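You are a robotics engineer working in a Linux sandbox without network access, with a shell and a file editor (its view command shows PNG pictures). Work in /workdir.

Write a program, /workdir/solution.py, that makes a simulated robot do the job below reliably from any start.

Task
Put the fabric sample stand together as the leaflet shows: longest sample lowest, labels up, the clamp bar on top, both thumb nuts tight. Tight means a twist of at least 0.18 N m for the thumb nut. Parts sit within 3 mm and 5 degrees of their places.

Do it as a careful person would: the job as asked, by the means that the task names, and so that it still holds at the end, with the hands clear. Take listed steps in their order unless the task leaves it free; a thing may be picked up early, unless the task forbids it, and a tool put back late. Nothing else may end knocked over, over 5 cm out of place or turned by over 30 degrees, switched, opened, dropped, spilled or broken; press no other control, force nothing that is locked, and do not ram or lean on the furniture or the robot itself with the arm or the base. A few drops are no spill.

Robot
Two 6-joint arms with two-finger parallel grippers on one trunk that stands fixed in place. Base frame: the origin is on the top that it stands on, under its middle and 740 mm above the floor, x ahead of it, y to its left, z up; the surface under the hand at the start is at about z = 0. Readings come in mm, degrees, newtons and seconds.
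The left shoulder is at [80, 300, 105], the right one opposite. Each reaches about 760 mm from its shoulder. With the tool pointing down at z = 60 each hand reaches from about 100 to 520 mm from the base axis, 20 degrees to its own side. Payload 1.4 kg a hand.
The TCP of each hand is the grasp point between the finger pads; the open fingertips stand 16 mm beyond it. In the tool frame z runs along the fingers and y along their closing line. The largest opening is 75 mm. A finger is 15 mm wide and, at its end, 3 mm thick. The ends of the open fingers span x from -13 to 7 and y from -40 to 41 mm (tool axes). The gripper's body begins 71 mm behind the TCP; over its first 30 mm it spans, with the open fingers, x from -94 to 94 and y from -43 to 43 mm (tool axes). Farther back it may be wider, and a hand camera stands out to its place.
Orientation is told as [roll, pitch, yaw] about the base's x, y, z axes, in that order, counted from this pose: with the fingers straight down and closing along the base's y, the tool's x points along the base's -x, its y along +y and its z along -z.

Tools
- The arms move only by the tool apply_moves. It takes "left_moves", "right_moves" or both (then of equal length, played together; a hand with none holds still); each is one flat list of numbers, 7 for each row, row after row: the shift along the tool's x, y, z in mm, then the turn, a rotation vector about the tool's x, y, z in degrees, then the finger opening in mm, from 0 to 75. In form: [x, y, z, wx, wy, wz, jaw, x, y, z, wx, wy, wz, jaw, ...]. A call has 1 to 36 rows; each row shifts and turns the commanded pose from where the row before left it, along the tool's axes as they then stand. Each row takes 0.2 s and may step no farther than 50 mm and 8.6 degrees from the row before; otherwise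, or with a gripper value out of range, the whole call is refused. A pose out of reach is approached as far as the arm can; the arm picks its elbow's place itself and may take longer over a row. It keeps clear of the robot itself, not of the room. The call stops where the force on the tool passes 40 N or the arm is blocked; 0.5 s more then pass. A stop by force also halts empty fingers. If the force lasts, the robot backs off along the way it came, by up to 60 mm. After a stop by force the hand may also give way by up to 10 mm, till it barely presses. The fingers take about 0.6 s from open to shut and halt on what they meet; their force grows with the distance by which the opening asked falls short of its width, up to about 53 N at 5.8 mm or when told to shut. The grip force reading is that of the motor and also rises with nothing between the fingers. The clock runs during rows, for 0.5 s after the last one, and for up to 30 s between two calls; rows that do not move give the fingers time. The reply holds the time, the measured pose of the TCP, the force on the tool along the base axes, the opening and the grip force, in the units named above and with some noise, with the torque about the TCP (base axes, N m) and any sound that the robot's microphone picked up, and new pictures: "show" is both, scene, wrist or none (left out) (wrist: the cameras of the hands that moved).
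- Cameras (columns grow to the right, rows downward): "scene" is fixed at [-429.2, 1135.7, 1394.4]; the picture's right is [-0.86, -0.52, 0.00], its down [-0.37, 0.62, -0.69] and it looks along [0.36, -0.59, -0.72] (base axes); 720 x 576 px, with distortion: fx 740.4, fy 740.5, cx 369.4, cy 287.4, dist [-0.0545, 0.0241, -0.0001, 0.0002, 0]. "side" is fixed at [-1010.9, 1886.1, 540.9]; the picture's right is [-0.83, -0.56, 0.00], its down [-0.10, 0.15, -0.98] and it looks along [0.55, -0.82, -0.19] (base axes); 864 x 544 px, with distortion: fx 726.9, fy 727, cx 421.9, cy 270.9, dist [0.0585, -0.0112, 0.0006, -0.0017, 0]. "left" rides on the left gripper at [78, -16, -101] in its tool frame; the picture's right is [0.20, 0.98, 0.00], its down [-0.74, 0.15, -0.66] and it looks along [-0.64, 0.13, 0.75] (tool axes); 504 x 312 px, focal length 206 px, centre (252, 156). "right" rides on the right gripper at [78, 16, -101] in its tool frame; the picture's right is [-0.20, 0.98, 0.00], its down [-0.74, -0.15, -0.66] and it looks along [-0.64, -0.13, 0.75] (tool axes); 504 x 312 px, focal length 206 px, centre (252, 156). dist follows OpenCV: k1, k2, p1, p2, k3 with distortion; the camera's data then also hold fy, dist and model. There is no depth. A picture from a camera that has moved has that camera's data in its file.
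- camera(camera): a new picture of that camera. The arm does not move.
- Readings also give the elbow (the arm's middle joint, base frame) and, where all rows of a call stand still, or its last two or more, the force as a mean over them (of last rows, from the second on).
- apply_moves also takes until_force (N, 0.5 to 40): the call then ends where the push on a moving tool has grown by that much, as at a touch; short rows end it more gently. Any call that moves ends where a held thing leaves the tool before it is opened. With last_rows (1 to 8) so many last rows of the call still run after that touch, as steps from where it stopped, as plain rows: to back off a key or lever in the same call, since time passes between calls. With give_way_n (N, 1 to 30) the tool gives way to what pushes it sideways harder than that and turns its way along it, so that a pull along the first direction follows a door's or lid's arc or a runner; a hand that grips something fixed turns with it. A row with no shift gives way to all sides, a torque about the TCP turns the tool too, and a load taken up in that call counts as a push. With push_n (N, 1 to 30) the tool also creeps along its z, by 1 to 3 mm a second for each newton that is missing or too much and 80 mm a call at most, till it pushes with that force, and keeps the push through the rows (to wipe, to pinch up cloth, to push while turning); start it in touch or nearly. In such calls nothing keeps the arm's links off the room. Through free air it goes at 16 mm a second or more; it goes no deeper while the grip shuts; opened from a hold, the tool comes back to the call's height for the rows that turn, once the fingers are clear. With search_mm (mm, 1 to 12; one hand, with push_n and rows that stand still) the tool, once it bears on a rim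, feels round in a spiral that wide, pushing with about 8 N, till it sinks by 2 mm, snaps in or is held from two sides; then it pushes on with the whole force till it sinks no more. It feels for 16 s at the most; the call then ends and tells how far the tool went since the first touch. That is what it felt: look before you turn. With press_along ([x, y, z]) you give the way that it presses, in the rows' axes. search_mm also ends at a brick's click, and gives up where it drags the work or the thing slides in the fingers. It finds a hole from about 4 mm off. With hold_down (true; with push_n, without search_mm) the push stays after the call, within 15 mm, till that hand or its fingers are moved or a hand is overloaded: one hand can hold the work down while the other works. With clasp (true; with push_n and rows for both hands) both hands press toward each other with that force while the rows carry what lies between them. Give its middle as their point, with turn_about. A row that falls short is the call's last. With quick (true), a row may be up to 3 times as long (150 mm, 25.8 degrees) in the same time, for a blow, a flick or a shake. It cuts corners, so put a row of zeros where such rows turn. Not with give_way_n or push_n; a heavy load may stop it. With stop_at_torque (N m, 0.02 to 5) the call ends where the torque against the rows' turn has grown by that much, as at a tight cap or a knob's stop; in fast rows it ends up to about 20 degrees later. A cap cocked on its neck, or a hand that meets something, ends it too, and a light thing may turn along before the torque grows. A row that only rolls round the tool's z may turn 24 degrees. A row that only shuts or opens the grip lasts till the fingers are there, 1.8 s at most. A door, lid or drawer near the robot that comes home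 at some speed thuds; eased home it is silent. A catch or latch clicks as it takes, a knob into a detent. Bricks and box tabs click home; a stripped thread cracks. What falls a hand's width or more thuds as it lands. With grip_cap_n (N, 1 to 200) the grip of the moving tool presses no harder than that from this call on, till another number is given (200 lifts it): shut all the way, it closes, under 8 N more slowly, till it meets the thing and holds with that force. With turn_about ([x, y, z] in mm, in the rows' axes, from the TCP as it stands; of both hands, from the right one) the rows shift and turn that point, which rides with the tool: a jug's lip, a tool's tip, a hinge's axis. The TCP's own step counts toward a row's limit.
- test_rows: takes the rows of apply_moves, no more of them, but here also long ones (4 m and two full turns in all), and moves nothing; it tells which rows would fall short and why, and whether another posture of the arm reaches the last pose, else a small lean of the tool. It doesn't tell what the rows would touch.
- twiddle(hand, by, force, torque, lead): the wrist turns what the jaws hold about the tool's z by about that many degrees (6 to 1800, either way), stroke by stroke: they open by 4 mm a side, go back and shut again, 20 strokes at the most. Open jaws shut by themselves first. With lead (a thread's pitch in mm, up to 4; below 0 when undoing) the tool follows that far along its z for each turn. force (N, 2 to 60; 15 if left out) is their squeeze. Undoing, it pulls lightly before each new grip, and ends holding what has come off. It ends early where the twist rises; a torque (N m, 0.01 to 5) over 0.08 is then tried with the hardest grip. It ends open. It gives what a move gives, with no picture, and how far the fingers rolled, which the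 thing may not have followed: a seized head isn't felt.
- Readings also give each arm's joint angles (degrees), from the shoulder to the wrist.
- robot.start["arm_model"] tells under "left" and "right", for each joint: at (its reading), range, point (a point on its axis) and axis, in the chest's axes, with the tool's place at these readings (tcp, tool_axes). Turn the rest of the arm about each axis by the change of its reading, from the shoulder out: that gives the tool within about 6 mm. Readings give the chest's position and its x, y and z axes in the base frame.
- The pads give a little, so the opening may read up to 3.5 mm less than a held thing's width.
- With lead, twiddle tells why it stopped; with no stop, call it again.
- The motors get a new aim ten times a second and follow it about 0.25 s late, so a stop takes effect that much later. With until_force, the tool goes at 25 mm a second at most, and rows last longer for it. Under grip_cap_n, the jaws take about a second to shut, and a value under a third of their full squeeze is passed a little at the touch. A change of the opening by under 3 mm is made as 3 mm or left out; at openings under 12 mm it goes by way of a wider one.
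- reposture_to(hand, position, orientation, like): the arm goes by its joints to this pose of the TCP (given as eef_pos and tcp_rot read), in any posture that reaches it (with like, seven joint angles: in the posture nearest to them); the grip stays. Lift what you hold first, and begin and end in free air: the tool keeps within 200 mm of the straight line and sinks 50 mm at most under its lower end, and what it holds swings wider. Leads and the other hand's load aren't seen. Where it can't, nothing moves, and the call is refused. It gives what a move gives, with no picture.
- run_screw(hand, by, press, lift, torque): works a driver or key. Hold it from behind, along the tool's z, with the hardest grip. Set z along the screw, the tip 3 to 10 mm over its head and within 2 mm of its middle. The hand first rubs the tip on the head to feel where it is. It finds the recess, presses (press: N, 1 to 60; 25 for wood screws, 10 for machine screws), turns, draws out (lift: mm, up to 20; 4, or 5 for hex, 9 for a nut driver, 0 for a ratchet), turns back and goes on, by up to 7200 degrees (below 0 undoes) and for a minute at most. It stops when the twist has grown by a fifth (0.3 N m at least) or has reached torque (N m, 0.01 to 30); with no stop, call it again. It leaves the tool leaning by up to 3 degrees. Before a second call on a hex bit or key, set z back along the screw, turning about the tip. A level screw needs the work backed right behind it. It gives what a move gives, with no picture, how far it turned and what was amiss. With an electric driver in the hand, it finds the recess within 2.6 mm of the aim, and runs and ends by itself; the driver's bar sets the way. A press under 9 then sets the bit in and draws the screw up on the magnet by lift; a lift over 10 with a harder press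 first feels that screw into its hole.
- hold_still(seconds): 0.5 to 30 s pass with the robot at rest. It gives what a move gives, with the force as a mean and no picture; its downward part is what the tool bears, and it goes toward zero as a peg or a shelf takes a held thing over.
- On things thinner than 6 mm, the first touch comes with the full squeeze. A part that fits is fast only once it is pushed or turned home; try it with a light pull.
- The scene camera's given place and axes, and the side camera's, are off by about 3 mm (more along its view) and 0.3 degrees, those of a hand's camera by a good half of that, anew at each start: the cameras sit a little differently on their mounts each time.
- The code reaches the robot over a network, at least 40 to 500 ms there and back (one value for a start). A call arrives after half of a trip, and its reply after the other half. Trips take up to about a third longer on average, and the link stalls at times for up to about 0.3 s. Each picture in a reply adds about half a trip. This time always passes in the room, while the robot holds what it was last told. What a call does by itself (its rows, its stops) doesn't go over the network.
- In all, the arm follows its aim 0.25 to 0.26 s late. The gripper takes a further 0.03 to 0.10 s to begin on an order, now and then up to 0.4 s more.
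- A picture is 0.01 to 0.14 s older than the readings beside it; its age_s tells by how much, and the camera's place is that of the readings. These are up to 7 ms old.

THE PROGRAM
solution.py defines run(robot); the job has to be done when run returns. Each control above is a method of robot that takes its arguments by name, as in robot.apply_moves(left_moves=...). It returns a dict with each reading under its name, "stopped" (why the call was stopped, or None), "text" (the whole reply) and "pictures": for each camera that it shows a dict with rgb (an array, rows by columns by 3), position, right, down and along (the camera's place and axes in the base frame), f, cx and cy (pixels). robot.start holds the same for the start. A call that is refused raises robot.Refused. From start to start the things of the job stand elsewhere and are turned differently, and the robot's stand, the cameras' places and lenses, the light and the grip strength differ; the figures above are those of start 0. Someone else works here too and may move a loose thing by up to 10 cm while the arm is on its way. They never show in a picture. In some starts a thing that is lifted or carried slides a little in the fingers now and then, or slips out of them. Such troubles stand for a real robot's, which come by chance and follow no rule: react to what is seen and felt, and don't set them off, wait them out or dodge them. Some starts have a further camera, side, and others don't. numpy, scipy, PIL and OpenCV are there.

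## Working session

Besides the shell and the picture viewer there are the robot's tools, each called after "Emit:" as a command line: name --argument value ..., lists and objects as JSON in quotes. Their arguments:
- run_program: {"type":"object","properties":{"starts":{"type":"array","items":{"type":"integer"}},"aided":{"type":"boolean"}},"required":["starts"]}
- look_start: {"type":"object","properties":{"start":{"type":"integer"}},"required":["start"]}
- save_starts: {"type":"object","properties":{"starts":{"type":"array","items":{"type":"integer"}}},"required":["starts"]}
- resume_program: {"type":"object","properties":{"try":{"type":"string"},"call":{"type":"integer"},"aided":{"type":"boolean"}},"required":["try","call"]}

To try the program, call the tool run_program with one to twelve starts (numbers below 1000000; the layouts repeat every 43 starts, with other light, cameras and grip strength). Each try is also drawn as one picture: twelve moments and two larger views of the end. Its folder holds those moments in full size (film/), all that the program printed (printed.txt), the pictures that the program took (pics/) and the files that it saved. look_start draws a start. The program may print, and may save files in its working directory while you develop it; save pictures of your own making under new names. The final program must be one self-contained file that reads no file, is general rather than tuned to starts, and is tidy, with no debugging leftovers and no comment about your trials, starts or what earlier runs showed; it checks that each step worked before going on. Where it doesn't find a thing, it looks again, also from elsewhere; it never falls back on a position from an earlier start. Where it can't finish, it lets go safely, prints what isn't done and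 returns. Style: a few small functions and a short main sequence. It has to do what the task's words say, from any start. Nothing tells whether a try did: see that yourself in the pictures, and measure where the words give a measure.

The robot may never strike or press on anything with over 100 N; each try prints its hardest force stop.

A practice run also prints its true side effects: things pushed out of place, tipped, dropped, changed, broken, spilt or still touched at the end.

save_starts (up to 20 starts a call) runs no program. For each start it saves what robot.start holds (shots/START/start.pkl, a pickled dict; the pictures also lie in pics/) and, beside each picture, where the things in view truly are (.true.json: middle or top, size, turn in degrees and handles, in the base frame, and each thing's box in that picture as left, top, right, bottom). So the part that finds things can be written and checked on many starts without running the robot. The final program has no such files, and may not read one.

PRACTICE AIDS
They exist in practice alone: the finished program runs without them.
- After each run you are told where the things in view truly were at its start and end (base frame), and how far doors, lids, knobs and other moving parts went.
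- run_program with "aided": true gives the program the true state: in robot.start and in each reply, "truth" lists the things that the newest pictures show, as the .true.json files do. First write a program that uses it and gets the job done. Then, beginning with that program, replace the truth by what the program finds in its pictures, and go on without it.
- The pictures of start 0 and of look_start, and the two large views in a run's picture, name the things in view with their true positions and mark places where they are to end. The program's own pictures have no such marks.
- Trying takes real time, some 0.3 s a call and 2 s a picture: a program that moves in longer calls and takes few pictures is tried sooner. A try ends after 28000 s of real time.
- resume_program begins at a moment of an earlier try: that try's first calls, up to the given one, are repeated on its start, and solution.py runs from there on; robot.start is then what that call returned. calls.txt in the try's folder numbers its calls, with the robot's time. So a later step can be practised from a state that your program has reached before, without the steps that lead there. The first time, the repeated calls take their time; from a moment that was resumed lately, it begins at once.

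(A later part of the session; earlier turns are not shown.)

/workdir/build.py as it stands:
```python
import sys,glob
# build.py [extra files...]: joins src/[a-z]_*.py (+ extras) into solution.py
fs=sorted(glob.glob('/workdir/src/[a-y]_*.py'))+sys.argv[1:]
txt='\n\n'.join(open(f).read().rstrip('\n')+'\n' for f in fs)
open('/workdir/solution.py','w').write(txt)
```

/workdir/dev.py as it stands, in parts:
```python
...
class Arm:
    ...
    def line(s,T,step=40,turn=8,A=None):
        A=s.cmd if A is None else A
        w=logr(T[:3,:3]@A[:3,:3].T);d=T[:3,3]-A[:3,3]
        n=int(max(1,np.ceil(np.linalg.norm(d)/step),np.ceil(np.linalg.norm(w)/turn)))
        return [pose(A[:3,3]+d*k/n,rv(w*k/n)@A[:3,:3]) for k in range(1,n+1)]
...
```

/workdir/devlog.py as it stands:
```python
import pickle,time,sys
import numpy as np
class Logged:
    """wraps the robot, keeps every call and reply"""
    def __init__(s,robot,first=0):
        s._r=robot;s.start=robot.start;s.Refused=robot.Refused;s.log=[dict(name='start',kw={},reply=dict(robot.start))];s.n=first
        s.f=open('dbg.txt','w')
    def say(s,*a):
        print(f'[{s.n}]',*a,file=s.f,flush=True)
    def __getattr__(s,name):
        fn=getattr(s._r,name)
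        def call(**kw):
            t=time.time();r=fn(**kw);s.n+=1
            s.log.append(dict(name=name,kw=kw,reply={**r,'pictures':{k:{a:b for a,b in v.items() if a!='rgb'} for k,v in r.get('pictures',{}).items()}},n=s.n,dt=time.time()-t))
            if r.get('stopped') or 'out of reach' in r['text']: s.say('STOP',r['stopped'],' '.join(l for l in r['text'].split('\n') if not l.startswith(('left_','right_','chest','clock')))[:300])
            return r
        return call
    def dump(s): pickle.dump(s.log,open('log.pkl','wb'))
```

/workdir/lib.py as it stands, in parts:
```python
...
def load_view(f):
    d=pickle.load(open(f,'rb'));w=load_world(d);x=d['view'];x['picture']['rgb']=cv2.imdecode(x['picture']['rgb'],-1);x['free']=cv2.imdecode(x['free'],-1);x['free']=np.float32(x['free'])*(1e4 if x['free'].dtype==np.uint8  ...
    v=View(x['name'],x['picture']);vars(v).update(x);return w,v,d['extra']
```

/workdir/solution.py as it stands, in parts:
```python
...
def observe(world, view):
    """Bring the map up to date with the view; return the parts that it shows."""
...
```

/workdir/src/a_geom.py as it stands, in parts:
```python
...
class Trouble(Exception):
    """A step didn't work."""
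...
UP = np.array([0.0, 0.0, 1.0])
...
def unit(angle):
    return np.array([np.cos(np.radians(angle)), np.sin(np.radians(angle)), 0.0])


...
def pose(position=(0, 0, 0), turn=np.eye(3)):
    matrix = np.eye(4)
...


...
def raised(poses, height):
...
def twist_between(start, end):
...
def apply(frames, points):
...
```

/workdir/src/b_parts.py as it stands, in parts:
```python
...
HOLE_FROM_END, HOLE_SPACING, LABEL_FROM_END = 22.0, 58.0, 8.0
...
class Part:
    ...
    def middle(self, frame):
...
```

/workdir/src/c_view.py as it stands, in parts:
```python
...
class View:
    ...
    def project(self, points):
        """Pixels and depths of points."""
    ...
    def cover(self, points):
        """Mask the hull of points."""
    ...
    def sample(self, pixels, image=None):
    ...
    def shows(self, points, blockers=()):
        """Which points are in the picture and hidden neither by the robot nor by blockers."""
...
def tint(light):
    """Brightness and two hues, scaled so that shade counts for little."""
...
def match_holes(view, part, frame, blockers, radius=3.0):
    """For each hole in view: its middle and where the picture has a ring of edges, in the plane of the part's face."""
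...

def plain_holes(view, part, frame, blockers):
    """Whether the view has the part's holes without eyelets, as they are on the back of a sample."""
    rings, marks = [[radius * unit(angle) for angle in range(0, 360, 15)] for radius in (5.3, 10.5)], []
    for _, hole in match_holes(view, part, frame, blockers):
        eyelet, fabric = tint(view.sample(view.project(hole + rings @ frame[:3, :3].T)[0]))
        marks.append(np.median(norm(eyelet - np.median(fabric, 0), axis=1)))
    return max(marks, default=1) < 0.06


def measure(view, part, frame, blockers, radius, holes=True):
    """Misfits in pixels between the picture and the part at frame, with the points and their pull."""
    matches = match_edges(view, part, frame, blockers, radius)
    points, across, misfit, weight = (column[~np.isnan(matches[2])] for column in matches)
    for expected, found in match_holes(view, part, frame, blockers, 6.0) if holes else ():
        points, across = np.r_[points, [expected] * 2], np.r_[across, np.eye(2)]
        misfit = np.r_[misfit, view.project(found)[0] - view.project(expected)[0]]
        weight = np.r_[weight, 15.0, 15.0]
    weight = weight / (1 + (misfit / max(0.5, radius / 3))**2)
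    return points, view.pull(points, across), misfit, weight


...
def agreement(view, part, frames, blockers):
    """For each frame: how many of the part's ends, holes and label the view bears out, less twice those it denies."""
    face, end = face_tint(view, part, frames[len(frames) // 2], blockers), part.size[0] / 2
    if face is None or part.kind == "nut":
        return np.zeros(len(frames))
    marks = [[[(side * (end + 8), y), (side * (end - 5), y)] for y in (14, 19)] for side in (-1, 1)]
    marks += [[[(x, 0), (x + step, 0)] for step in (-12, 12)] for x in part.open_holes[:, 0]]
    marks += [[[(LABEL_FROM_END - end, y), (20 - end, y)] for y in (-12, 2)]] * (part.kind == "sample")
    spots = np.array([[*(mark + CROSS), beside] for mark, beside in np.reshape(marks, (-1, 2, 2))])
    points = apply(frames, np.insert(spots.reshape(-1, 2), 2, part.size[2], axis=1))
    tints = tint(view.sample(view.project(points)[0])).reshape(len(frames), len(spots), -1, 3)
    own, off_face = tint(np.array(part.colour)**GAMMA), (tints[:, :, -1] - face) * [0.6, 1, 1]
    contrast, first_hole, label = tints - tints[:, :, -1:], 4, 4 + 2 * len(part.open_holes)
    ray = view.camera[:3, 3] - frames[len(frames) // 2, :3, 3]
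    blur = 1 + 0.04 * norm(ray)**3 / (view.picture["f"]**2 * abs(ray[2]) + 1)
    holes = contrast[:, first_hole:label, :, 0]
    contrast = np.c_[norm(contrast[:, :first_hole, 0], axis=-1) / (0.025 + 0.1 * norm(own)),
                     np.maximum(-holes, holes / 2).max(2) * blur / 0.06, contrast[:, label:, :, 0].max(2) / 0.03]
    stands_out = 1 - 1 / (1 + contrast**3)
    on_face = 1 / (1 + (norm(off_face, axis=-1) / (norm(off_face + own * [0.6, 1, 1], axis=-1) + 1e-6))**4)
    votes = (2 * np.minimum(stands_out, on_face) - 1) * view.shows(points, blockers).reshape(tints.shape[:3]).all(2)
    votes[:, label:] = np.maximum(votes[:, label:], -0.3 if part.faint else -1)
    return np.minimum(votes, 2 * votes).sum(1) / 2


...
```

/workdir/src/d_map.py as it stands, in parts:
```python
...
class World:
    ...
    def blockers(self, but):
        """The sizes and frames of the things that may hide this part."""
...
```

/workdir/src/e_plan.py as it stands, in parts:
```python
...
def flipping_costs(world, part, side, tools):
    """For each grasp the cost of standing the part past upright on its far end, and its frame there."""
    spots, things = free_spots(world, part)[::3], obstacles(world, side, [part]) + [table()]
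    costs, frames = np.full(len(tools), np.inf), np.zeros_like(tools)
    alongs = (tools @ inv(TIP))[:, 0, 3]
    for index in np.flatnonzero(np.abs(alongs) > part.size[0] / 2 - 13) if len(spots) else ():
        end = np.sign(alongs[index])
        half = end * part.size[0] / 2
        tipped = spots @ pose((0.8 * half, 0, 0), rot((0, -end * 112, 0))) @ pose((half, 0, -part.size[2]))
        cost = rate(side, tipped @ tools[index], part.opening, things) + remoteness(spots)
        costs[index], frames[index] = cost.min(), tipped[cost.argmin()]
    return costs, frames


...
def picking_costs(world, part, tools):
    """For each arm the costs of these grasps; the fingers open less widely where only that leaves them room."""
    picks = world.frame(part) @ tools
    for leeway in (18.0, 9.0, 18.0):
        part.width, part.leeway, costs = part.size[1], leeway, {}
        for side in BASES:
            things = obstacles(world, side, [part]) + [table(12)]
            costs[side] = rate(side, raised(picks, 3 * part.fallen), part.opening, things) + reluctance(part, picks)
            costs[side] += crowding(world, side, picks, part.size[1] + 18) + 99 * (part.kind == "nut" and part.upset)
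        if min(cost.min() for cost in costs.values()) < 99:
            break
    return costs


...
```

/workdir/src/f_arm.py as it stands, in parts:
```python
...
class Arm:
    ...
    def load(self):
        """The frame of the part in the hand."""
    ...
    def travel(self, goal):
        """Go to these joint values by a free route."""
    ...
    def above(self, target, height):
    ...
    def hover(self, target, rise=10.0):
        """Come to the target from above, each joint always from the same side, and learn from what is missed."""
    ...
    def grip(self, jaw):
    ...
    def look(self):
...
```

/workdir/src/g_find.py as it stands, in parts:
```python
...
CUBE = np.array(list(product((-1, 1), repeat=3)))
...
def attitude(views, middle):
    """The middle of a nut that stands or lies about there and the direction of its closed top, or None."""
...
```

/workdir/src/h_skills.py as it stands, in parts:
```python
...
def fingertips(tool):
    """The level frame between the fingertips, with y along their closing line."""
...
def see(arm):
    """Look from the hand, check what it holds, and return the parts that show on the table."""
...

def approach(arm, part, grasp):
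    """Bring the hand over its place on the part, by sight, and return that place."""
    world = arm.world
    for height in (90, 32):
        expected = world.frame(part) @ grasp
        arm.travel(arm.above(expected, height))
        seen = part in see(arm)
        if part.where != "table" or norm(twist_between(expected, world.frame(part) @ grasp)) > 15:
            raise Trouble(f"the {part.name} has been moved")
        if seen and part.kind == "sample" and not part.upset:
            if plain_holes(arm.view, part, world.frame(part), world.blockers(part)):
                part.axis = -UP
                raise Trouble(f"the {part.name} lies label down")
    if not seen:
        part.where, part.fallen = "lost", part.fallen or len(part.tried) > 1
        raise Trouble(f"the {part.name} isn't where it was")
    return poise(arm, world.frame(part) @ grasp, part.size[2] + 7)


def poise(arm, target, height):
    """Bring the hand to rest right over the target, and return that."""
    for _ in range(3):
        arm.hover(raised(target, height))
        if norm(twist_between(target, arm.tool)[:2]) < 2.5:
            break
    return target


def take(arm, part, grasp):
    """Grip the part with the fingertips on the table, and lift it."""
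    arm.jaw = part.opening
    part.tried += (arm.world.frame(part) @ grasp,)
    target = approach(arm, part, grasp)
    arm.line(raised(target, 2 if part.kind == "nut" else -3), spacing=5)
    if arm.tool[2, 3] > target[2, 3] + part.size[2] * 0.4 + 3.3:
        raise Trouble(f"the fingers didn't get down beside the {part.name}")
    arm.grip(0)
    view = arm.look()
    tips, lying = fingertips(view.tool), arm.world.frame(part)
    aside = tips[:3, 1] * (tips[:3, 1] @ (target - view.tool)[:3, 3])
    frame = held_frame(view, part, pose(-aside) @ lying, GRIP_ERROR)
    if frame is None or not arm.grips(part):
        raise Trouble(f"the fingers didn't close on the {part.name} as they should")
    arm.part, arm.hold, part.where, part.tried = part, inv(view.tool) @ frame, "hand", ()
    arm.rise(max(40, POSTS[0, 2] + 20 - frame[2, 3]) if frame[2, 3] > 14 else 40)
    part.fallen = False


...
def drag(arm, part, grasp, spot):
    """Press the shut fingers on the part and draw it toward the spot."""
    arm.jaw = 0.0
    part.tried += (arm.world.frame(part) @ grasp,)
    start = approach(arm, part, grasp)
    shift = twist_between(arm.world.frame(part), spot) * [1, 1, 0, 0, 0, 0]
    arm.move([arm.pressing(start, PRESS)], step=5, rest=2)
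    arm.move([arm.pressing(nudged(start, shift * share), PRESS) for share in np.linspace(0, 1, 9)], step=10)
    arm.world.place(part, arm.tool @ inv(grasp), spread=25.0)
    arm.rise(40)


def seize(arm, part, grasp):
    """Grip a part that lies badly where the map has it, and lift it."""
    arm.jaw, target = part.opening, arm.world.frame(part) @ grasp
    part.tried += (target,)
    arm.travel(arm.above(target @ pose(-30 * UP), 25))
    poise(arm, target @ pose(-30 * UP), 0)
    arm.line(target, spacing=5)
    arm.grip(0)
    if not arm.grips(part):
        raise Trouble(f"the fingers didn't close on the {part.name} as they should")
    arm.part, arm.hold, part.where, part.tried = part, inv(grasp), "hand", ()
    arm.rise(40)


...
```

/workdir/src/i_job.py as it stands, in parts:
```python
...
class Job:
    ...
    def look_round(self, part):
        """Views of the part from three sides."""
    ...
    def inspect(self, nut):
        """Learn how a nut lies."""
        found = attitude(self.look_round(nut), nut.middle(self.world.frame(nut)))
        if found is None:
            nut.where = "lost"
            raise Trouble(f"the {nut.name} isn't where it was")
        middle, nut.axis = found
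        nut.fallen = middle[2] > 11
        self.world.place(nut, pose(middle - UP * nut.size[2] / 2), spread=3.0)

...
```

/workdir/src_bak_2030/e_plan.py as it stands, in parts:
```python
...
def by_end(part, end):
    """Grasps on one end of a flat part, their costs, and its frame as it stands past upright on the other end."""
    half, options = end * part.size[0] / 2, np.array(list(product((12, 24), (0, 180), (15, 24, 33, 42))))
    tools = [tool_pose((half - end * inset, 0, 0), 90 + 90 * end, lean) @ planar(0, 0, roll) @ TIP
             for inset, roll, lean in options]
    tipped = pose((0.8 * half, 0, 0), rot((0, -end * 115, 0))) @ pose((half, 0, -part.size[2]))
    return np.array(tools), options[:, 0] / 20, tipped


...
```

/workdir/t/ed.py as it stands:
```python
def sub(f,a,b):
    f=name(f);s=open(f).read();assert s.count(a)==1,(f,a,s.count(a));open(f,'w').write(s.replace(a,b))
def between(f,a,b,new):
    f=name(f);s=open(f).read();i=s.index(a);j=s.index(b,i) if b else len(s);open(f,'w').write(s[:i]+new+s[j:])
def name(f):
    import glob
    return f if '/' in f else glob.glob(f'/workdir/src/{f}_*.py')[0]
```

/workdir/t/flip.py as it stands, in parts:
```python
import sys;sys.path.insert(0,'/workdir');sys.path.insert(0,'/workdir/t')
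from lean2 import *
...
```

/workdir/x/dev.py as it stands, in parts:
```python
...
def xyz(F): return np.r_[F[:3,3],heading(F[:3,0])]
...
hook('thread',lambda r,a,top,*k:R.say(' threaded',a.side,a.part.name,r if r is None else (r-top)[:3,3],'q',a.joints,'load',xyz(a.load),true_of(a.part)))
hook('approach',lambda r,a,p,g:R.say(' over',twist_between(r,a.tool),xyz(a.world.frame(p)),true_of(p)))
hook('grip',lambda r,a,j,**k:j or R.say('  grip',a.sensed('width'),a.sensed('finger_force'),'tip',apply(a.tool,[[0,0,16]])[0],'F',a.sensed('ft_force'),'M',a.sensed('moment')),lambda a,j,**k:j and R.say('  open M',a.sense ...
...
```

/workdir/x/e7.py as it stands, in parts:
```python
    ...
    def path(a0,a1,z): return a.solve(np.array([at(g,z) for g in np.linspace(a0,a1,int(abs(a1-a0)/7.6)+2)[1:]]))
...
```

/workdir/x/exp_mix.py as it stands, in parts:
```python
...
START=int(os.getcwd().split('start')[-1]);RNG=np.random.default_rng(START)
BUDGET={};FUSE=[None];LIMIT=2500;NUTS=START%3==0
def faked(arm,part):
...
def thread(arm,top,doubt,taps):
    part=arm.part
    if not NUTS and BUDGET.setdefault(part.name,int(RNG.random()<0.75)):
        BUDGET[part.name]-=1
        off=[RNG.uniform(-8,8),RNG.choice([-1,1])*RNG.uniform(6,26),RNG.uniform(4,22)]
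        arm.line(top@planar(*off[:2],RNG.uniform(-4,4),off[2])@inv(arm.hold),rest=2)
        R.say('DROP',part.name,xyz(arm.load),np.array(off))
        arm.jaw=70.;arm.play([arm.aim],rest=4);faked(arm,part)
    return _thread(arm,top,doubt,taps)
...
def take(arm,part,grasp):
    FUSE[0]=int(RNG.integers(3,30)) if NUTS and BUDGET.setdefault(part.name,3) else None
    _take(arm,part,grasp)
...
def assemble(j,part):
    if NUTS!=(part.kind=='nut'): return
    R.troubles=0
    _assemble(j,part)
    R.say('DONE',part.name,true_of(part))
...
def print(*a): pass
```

```bash
cd /workdir; export OMP_NUM_THREADS=1 OPENBLAS_NUM_THREADS=1
for r in 033 034 035 036 037 038 040 041; do echo $r $(ls -d runs/${r}_* | wc -l) $(ls runs/${r}_*/o*.pkl 2>/dev/null | wc -l); done
for r in 038 036; do (timeout 280 python3 -W ignore t/eye3.py 0 $r & timeout 280 python3 -W ignore t/eye3.py 1 $r; wait) 2>&1 | tail -3; done
python3 - <<'E'
import pickle,glob
o=sum((pickle.load(open(f,'rb')) for f in glob.glob('/tmp/eye03?_?.pkl')),[])
print(len(o))
up=[x for x in o if x[3]<80]
print('UP low eyelets');[print(x[:4],[round(m,3) for m in x[4]],x[5:]) for x in up if x[4] and max(x[4])<0.125]
print('none',sum(not x[4] and not x[6] for x in up),len(up))
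import collections
for c in 'navy teal green yellow red beige grey'.split():
    print(c,[round(m,2) for m in sorted(x[6][0] for x in up if x[6] and x[2]==c)[:5]],[round(m,3) for m in sorted(max(x[4]) for x in up if x[4] and x[2]==c)[:5]])
E
```

```text
033 12 1060
034 12 1476
035 12 1426
036 12 0
037 1 28
038 12 663
040 12 84
041 12 1065
    L=pickle.load(open(d+'/log.pkl','rb'));T={e.get('n'):e['reply'].get('truth') for e in L};part=None;k=0
                  ~~~~^^^^^^^^^^^^^^^^^^^
FileNotFoundError: [Errno 2] No such file or directory: 'runs/036_start475/log.pkl'
248
UP low eyelets
('492', 186, 'yellow', 0) [0.121, 0.091] (162, None, False, 0)
none 0 248
navy [0.45, 0.48] [0.212, 0.286, 0.351, 0.356, 0.396]
teal [0.56, 0.57, 0.58, 0.6, 0.62] [0.306, 0.542, 0.565, 0.569, 0.578]
green [0.41, 0.41, 0.42, 0.42, 0.42] [0.17, 0.257, 0.263, 0.276, 0.279]
yellow [0.73, 0.73, 0.73, 0.74] [0.121, 0.143, 0.145, 0.148, 0.148]
red [0.76, 0.78, 0.79, 0.84, 0.86] [0.185, 0.316, 0.329, 0.346, 0.348]
beige [0.04, 0.05, 0.06, 0.06, 0.06] [0.17, 0.174, 0.176, 0.177, 0.188]
grey [0.1, 0.12, 0.12, 0.12, 0.12] [0.222, 0.224, 0.225, 0.237, 0.251]
```

```bash
cd /workdir; cat > /tmp/e1.py <<'E'
import sys;sys.path.insert(0,'/workdir/t')
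from ed import *
between('c','def plain_holes','def measure','''def stands_out(view, mark, beside):
    """How much the tint at the points of a mark differs from that at the points beside it."""
    mark, beside = (tint(view.sample(view.project(points)[0])) for points in (mark, beside))
    return np.median(norm(mark - np.median(beside, 0), axis=1))


def face_shown(view, part, frame, blockers):
    """1 where the view has a sample's label or eyelets, -1 where it has plain holes as on its back, else 0."""
    end, top = part.size[0] / 2, part.size[2]
    strips = apply(frame, [[(x - end, y, top) for y in range(-14, 15, 2)] for x in (LABEL_FROM_END, 20)])
    strips = strips[:, view.shows(strips, blockers).all(0)]
    if strips.shape[1] > 5 and stands_out(view, *strips) > 0.2:
        return 1
    rings = [[radius * unit(angle) for angle in range(0, 360, 15)] for radius in (5.3, 10.5)] @ frame[:3, :3].T
    eyelets = [stands_out(view, *(hole + rings)) for _, hole in match_holes(view, part, frame, blockers)]
    return np.sign(max(eyelets) - 0.088) if eyelets else 0


''')
sub('c','''    stands_out = 1 - 1 / (1 + contrast**3)
''','''    distinct = 1 - 1 / (1 + contrast**3)
''')
sub('c','np.minimum(stands_out, on_face)','np.minimum(distinct, on_face)')
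sub('c','-0.3 if part.faint else -1)','0 if part.upset else -0.3 if part.faint or part.fallen else -1)')
between('h','def approach','    arm.grip(0)\n    view = arm.look()','''def approach(arm, part, grasp):
    """Bring the hand over its place on the part, by sight, and return the part's frame."""
    world = arm.world
    for height in (90, 32):
        expected = world.frame(part) @ grasp
        arm.travel(arm.above(expected, height))
        seen, lying = part in see(arm), world.frame(part)
        if seen and part.kind == "sample" and face_shown(arm.view, part, lying, world.blockers(part)) == -part.axis[2]:
            part.axis = -part.axis[2] * UP
            raise Trouble(f"the {part.name} lies on its other face")
        if part.where != "table" or norm(twist_between(expected, lying @ grasp)) > 15:
            raise Trouble(f"the {part.name} has been moved")
    if not seen:
        part.where, part.fallen = "lost", part.fallen or len(part.tried) > 1
        raise Trouble(f"the {part.name} isn't where it was")
    poise(arm, lying @ raised(grasp, part.size[2] + 7))
    return lying


def poise(arm, target):
    """Bring the hand to rest right at the target."""
    for _ in range(3):
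        arm.hover(target)
        if norm(twist_between(target, arm.tool)[:2]) < 2.5:
            break


def take(arm, part, grasp):
    """Grip the part with the fingertips on the table, and lift it."""
    arm.jaw = part.opening
    part.tried += (arm.world.frame(part) @ grasp,)
    lying = approach(arm, part, grasp)
    arm.line(lying @ raised(grasp, 2 if part.kind == "nut" else -3), spacing=5)
    allowed = part.size[2] * 0.4 + 3.3 + part.leeway / 2 * norm(lying[2, :2]) / lying[2, 2]
    if (inv(lying) @ arm.tool - grasp)[2, 3] > allowed:
        raise Trouble(f"the fingers didn't get down beside the {part.name}")
''')
sub('h','''    tips, lying = fingertips(view.tool), arm.world.frame(part)
    aside = tips[:3, 1] * (tips[:3, 1] @ (target - view.tool)[:3, 3])
''','''    closing = fingertips(view.tool)[:3, 1]
    aside = closing * (closing @ (lying @ grasp - view.tool)[:3, 3])
''')
sub('h','''    start = approach(arm, part, grasp)
''','''    start = approach(arm, part, grasp) @ grasp
''')
sub('h','poise(arm, target @ pose(-30 * UP), 0)','poise(arm, target @ pose(-30 * UP))')
sub('e','''    picks = world.frame(part) @ tools
    for leeway in (18.0, 9.0, 18.0):
''','''    picks = world.frame(part) @ tools
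    for leeway in (18.0, 9.0, 18.0) if world.frame(part)[2, 2] > 0.87 else (9.0,):
''')
sub('e','-end * 112','-end * 115')
sub('i','''        found = attitude(self.look_round(nut), nut.middle(self.world.frame(nut)))
''','''        views = self.look_round(nut)
        for view, (size, frame) in product(views, self.world.blockers(nut)):
            if size == nut.size:
                view.cover(nut.middle(frame) + CUBE * size / 2)
        found = attitude(views, nut.middle(self.world.frame(nut)))
''')
sub('x/dev.py',"twist_between(r,a.tool),xyz(a.world.frame(p))","twist_between(r@g,a.tool),xyz(a.world.frame(p))")
E
python3 /tmp/e1.py; awk 'length>120{print FILENAME": "FNR}' src/*.py; diff -r src src_bak_2215 | head -150
```

```text
diff -r src/c_view.py src_bak_2215/c_view.py
170,185c170,176
< def stands_out(view, mark, beside):
<     """How much the tint at the points of a mark differs from that at the points beside it."""
<     mark, beside = (tint(view.sample(view.project(points)[0])) for points in (mark, beside))
<     return np.median(norm(mark - np.median(beside, 0), axis=1))
< 
< 
< def face_shown(view, part, frame, blockers):
<     """1 where the view has a sample's label or eyelets, -1 where it has plain holes as on its back, else 0."""
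<     end, top = part.size[0] / 2, part.size[2]
<     strips = apply(frame, [[(x - end, y, top) for y in range(-14, 15, 2)] for x in (LABEL_FROM_END, 20)])
<     strips = strips[:, view.shows(strips, blockers).all(0)]
<     if strips.shape[1] > 5 and stands_out(view, *strips) > 0.2:
<         return 1
<     rings = [[radius * unit(angle) for angle in range(0, 360, 15)] for radius in (5.3, 10.5)] @ frame[:3, :3].T
<     eyelets = [stands_out(view, *(hole + rings)) for _, hole in match_holes(view, part, frame, blockers)]
<     return np.sign(max(eyelets) - 0.088) if eyelets else 0
---
> def plain_holes(view, part, frame, blockers):
>     """Whether the view has the part's holes without eyelets, as they are on the back of a sample."""
>     rings, marks = [[radius * unit(angle) for angle in range(0, 360, 15)] for radius in (5.3, 10.5)], []
>     for _, hole in match_holes(view, part, frame, blockers):
>         eyelet, fabric = tint(view.sample(view.project(hole + rings @ frame[:3, :3].T)[0]))
>         marks.append(np.median(norm(eyelet - np.median(fabric, 0), axis=1)))
>     return max(marks, default=1) < 0.06
230c221
<     distinct = 1 - 1 / (1 + contrast**3)
---
>     stands_out = 1 - 1 / (1 + contrast**3)
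232,233c223,224
<     votes = (2 * np.minimum(distinct, on_face) - 1) * view.shows(points, blockers).reshape(tints.shape[:3]).all(2)
<     votes[:, label:] = np.maximum(votes[:, label:], 0 if part.upset else -0.3 if part.faint or part.fallen else -1)
---
>     votes = (2 * np.minimum(stands_out, on_face) - 1) * view.shows(points, blockers).reshape(tints.shape[:3]).all(2)
>     votes[:, label:] = np.maximum(votes[:, label:], -0.3 if part.faint else -1)
diff -r src/e_plan.py src_bak_2215/e_plan.py
265c265
<         tipped = spots @ pose((0.8 * half, 0, 0), rot((0, -end * 115, 0))) @ pose((half, 0, -part.size[2]))
---
>         tipped = spots @ pose((0.8 * half, 0, 0), rot((0, -end * 112, 0))) @ pose((half, 0, -part.size[2]))
414c414
<     for leeway in (18.0, 9.0, 18.0) if world.frame(part)[2, 2] > 0.87 else (9.0,):
---
>     for leeway in (18.0, 9.0, 18.0):
diff -r src/h_skills.py src_bak_2215/h_skills.py
47c47
<     """Bring the hand over its place on the part, by sight, and return the part's frame."""
---
>     """Bring the hand over its place on the part, by sight, and return that place."""
52,56c52,53
<         seen, lying = part in see(arm), world.frame(part)
<         if seen and part.kind == "sample" and face_shown(arm.view, part, lying, world.blockers(part)) == -part.axis[2]:
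<             part.axis = -part.axis[2] * UP
<             raise Trouble(f"the {part.name} lies on its other face")
<         if part.where != "table" or norm(twist_between(expected, lying @ grasp)) > 15:
---
>         seen = part in see(arm)
>         if part.where != "table" or norm(twist_between(expected, world.frame(part) @ grasp)) > 15:
57a55,58
>         if seen and part.kind == "sample" and not part.upset:
>             if plain_holes(arm.view, part, world.frame(part), world.blockers(part)):
>                 part.axis = -UP
>                 raise Trouble(f"the {part.name} lies label down")
61,62c62
<     poise(arm, lying @ raised(grasp, part.size[2] + 7))
<     return lying
---
>     return poise(arm, world.frame(part) @ grasp, part.size[2] + 7)
65,66c65,66
< def poise(arm, target):
<     """Bring the hand to rest right at the target."""
---
> def poise(arm, target, height):
>     """Bring the hand to rest right over the target, and return that."""
68c68
<         arm.hover(target)
---
>         arm.hover(raised(target, height))
70a71
>     return target
77,80c78,80
<     lying = approach(arm, part, grasp)
<     arm.line(lying @ raised(grasp, 2 if part.kind == "nut" else -3), spacing=5)
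<     allowed = part.size[2] * 0.4 + 3.3 + part.leeway / 2 * norm(lying[2, :2]) / lying[2, 2]
<     if (inv(lying) @ arm.tool - grasp)[2, 3] > allowed:
---
>     target = approach(arm, part, grasp)
>     arm.line(raised(target, 2 if part.kind == "nut" else -3), spacing=5)
>     if arm.tool[2, 3] > target[2, 3] + part.size[2] * 0.4 + 3.3:
84,85c84,85
<     closing = fingertips(view.tool)[:3, 1]
<     aside = closing * (closing @ (lying @ grasp - view.tool)[:3, 3])
---
>     tips, lying = fingertips(view.tool), arm.world.frame(part)
>     aside = tips[:3, 1] * (tips[:3, 1] @ (target - view.tool)[:3, 3])
118c118
<     start = approach(arm, part, grasp) @ grasp
---
>     start = approach(arm, part, grasp)
131c131
<     poise(arm, target @ pose(-30 * UP))
---
>     poise(arm, target @ pose(-30 * UP), 0)
diff -r src/i_job.py src_bak_2215/i_job.py
101,105c101
<         views = self.look_round(nut)
<         for view, (size, frame) in product(views, self.world.blockers(nut)):
<             if size == nut.size:
<                 view.cover(nut.middle(frame) + CUBE * size / 2)
<         found = attitude(views, nut.middle(self.world.frame(nut)))
---
>         found = attitude(self.look_round(nut), nut.middle(self.world.frame(nut)))
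```

```bash
cd /workdir; for d in runs/039_* runs/036_*; do echo "== $d: $(cat $d/printed.txt | tr '\n' ';' | cut -c1-400)"; done
```

```text
== runs/039_start540: The stand is put together and both thumb nuts are tight.;
== runs/039_start541: the right arm was stopped;The stand is put together and both thumb nuts are tight.;
== runs/039_start542: The stand is put together and both thumb nuts are tight.;
== runs/039_start543: the right arm was stopped;The stand is put together and both thumb nuts are tight.;
== runs/039_start544: the red sample isn't where it was;The stand is put together and both thumb nuts are tight.;
== runs/039_start546: the green sample isn't where it was;the beige sample isn't where it was;The stand is put together and both thumb nuts are tight.;
== runs/039_start547: the right arm was stopped;the beige sample has been moved;The stand is put together and both thumb nuts are tight.;
== runs/039_start548: The stand is put together and both thumb nuts are tight.;
== runs/039_start549: The stand is put together and both thumb nuts are tight.;
== runs/039_start550: the navy sample isn't where it was;the beige sample isn't where it was;the beige sample has been moved;the clamp bar has been moved;the fingers didn't close on the first thumb nut as they should;The stand is put together and both thumb nuts are tight.;
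== runs/039_start551: The stand is put together and both thumb nuts are tight.;
== runs/039_start552: The stand is put together and both thumb nuts are tight.;
== runs/036_start473: the right arm was stopped;The stand is put together and both thumb nuts are tight.;
== runs/036_start475: The stand is put together and both thumb nuts are tight.;
== runs/036_start476: the right arm was stopped;the right arm was stopped;The stand is put together and both thumb nuts are tight.;
== runs/036_start477: the foot isn't where it was;the teal sample isn't where it was;the teal sample isn't where it was;the teal sample isn't where it was;the teal sample isn't where it was;the teal sample isn't where it was;the teal sample isn't where it was;the fingers didn't get down beside the teal sample;the fingers didn't get down beside the teal sample;the fingers didn't close on the teal sample as they should;t
== runs/036_start479: The stand is put together and both thumb nuts are tight.;
== runs/036_start480: The stand is put together and both thumb nuts are tight.;
== runs/036_start481: the navy sample isn't where it was;The stand is put together and both thumb nuts are tight.;
== runs/036_start482: The stand is put together and both thumb nuts are tight.;
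== runs/036_start483: the right arm was stopped;The stand is put together and both thumb nuts are tight.;
== runs/036_start484: The stand is put together and both thumb nuts are tight.;
== runs/036_start485: The stand is put together and both thumb nuts are tight.;
== runs/036_start486: The stand is put together and both thumb nuts are tight.;
```

```bash
cd /workdir; export OMP_NUM_THREADS=1 OPENBLAS_NUM_THREADS=1
python3 - <<'E'
s=open('x/exp_mix.py').read()
s=s.replace("LIMIT=2500;NUTS=START%3==0","LIMIT=3300;POST={}")
s=s.replace("""    if not NUTS and BUDGET.setdefault(part.name,int(RNG.random()<0.75)):
        BUDGET[part.name]-=1
""","""    if POST.setdefault(part.name,int(RNG.random()<0.3)):
        POST[part.name]-=1;FUSE[0]=None
""")
s=s.replace("off=[RNG.uniform(-8,8),RNG.choice([-1,1])*RNG.uniform(6,26),RNG.uniform(4,22)]","off=[RNG.uniform(-8,8),RNG.choice([-1,1])*RNG.uniform(4,24),RNG.uniform(4,22)]")
s=s.replace("if NUTS and BUDGET.setdefault(part.name,3) else None","if BUDGET.setdefault(part.name,int(RNG.random()<(0.5 if part.kind=='nut' else 0.1))) else None")
s=s.replace("    if NUTS!=(part.kind=='nut'): return\n","")
open('x/exp_all.py','w').write(s)
E
cat > /tmp/chk.py <<'E'
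import sys,re;sys.path.insert(0,'/workdir')
from lib import *
o=pickle.load(open('/tmp/eye042_0.pkl','rb'))+pickle.load(open('/tmp/eye042_1.pkl','rb'))
import collections;C=collections.Counter()
for x in [x for x in o if x[3]>100][::3]+[x for x in o if 0<=x[3]<80 and (not x[4] or max(x[4])<0.15)]:
    w,v,_=load_view(f'runs/042_start{x[0]}/o{x[1]:04d}.pkl');p=[p for p in w.parts if p.name.startswith(x[2])][0]
    r=observe(w,v);C[(x[3]>100,p in r,int(face_shown(v,p,w.frame(p),w.blockers(p))))]+=1
print(C)
E
timeout 500 python3 /tmp/chk.py; python3 build.py x/dev.py x/exp_all.py; python3 -c "import ast;ast.parse(open('solution.py').read())"
```

```text
Counter({(True, True, -1): 33, (False, True, 1): 19, (False, True, 0): 4})
```

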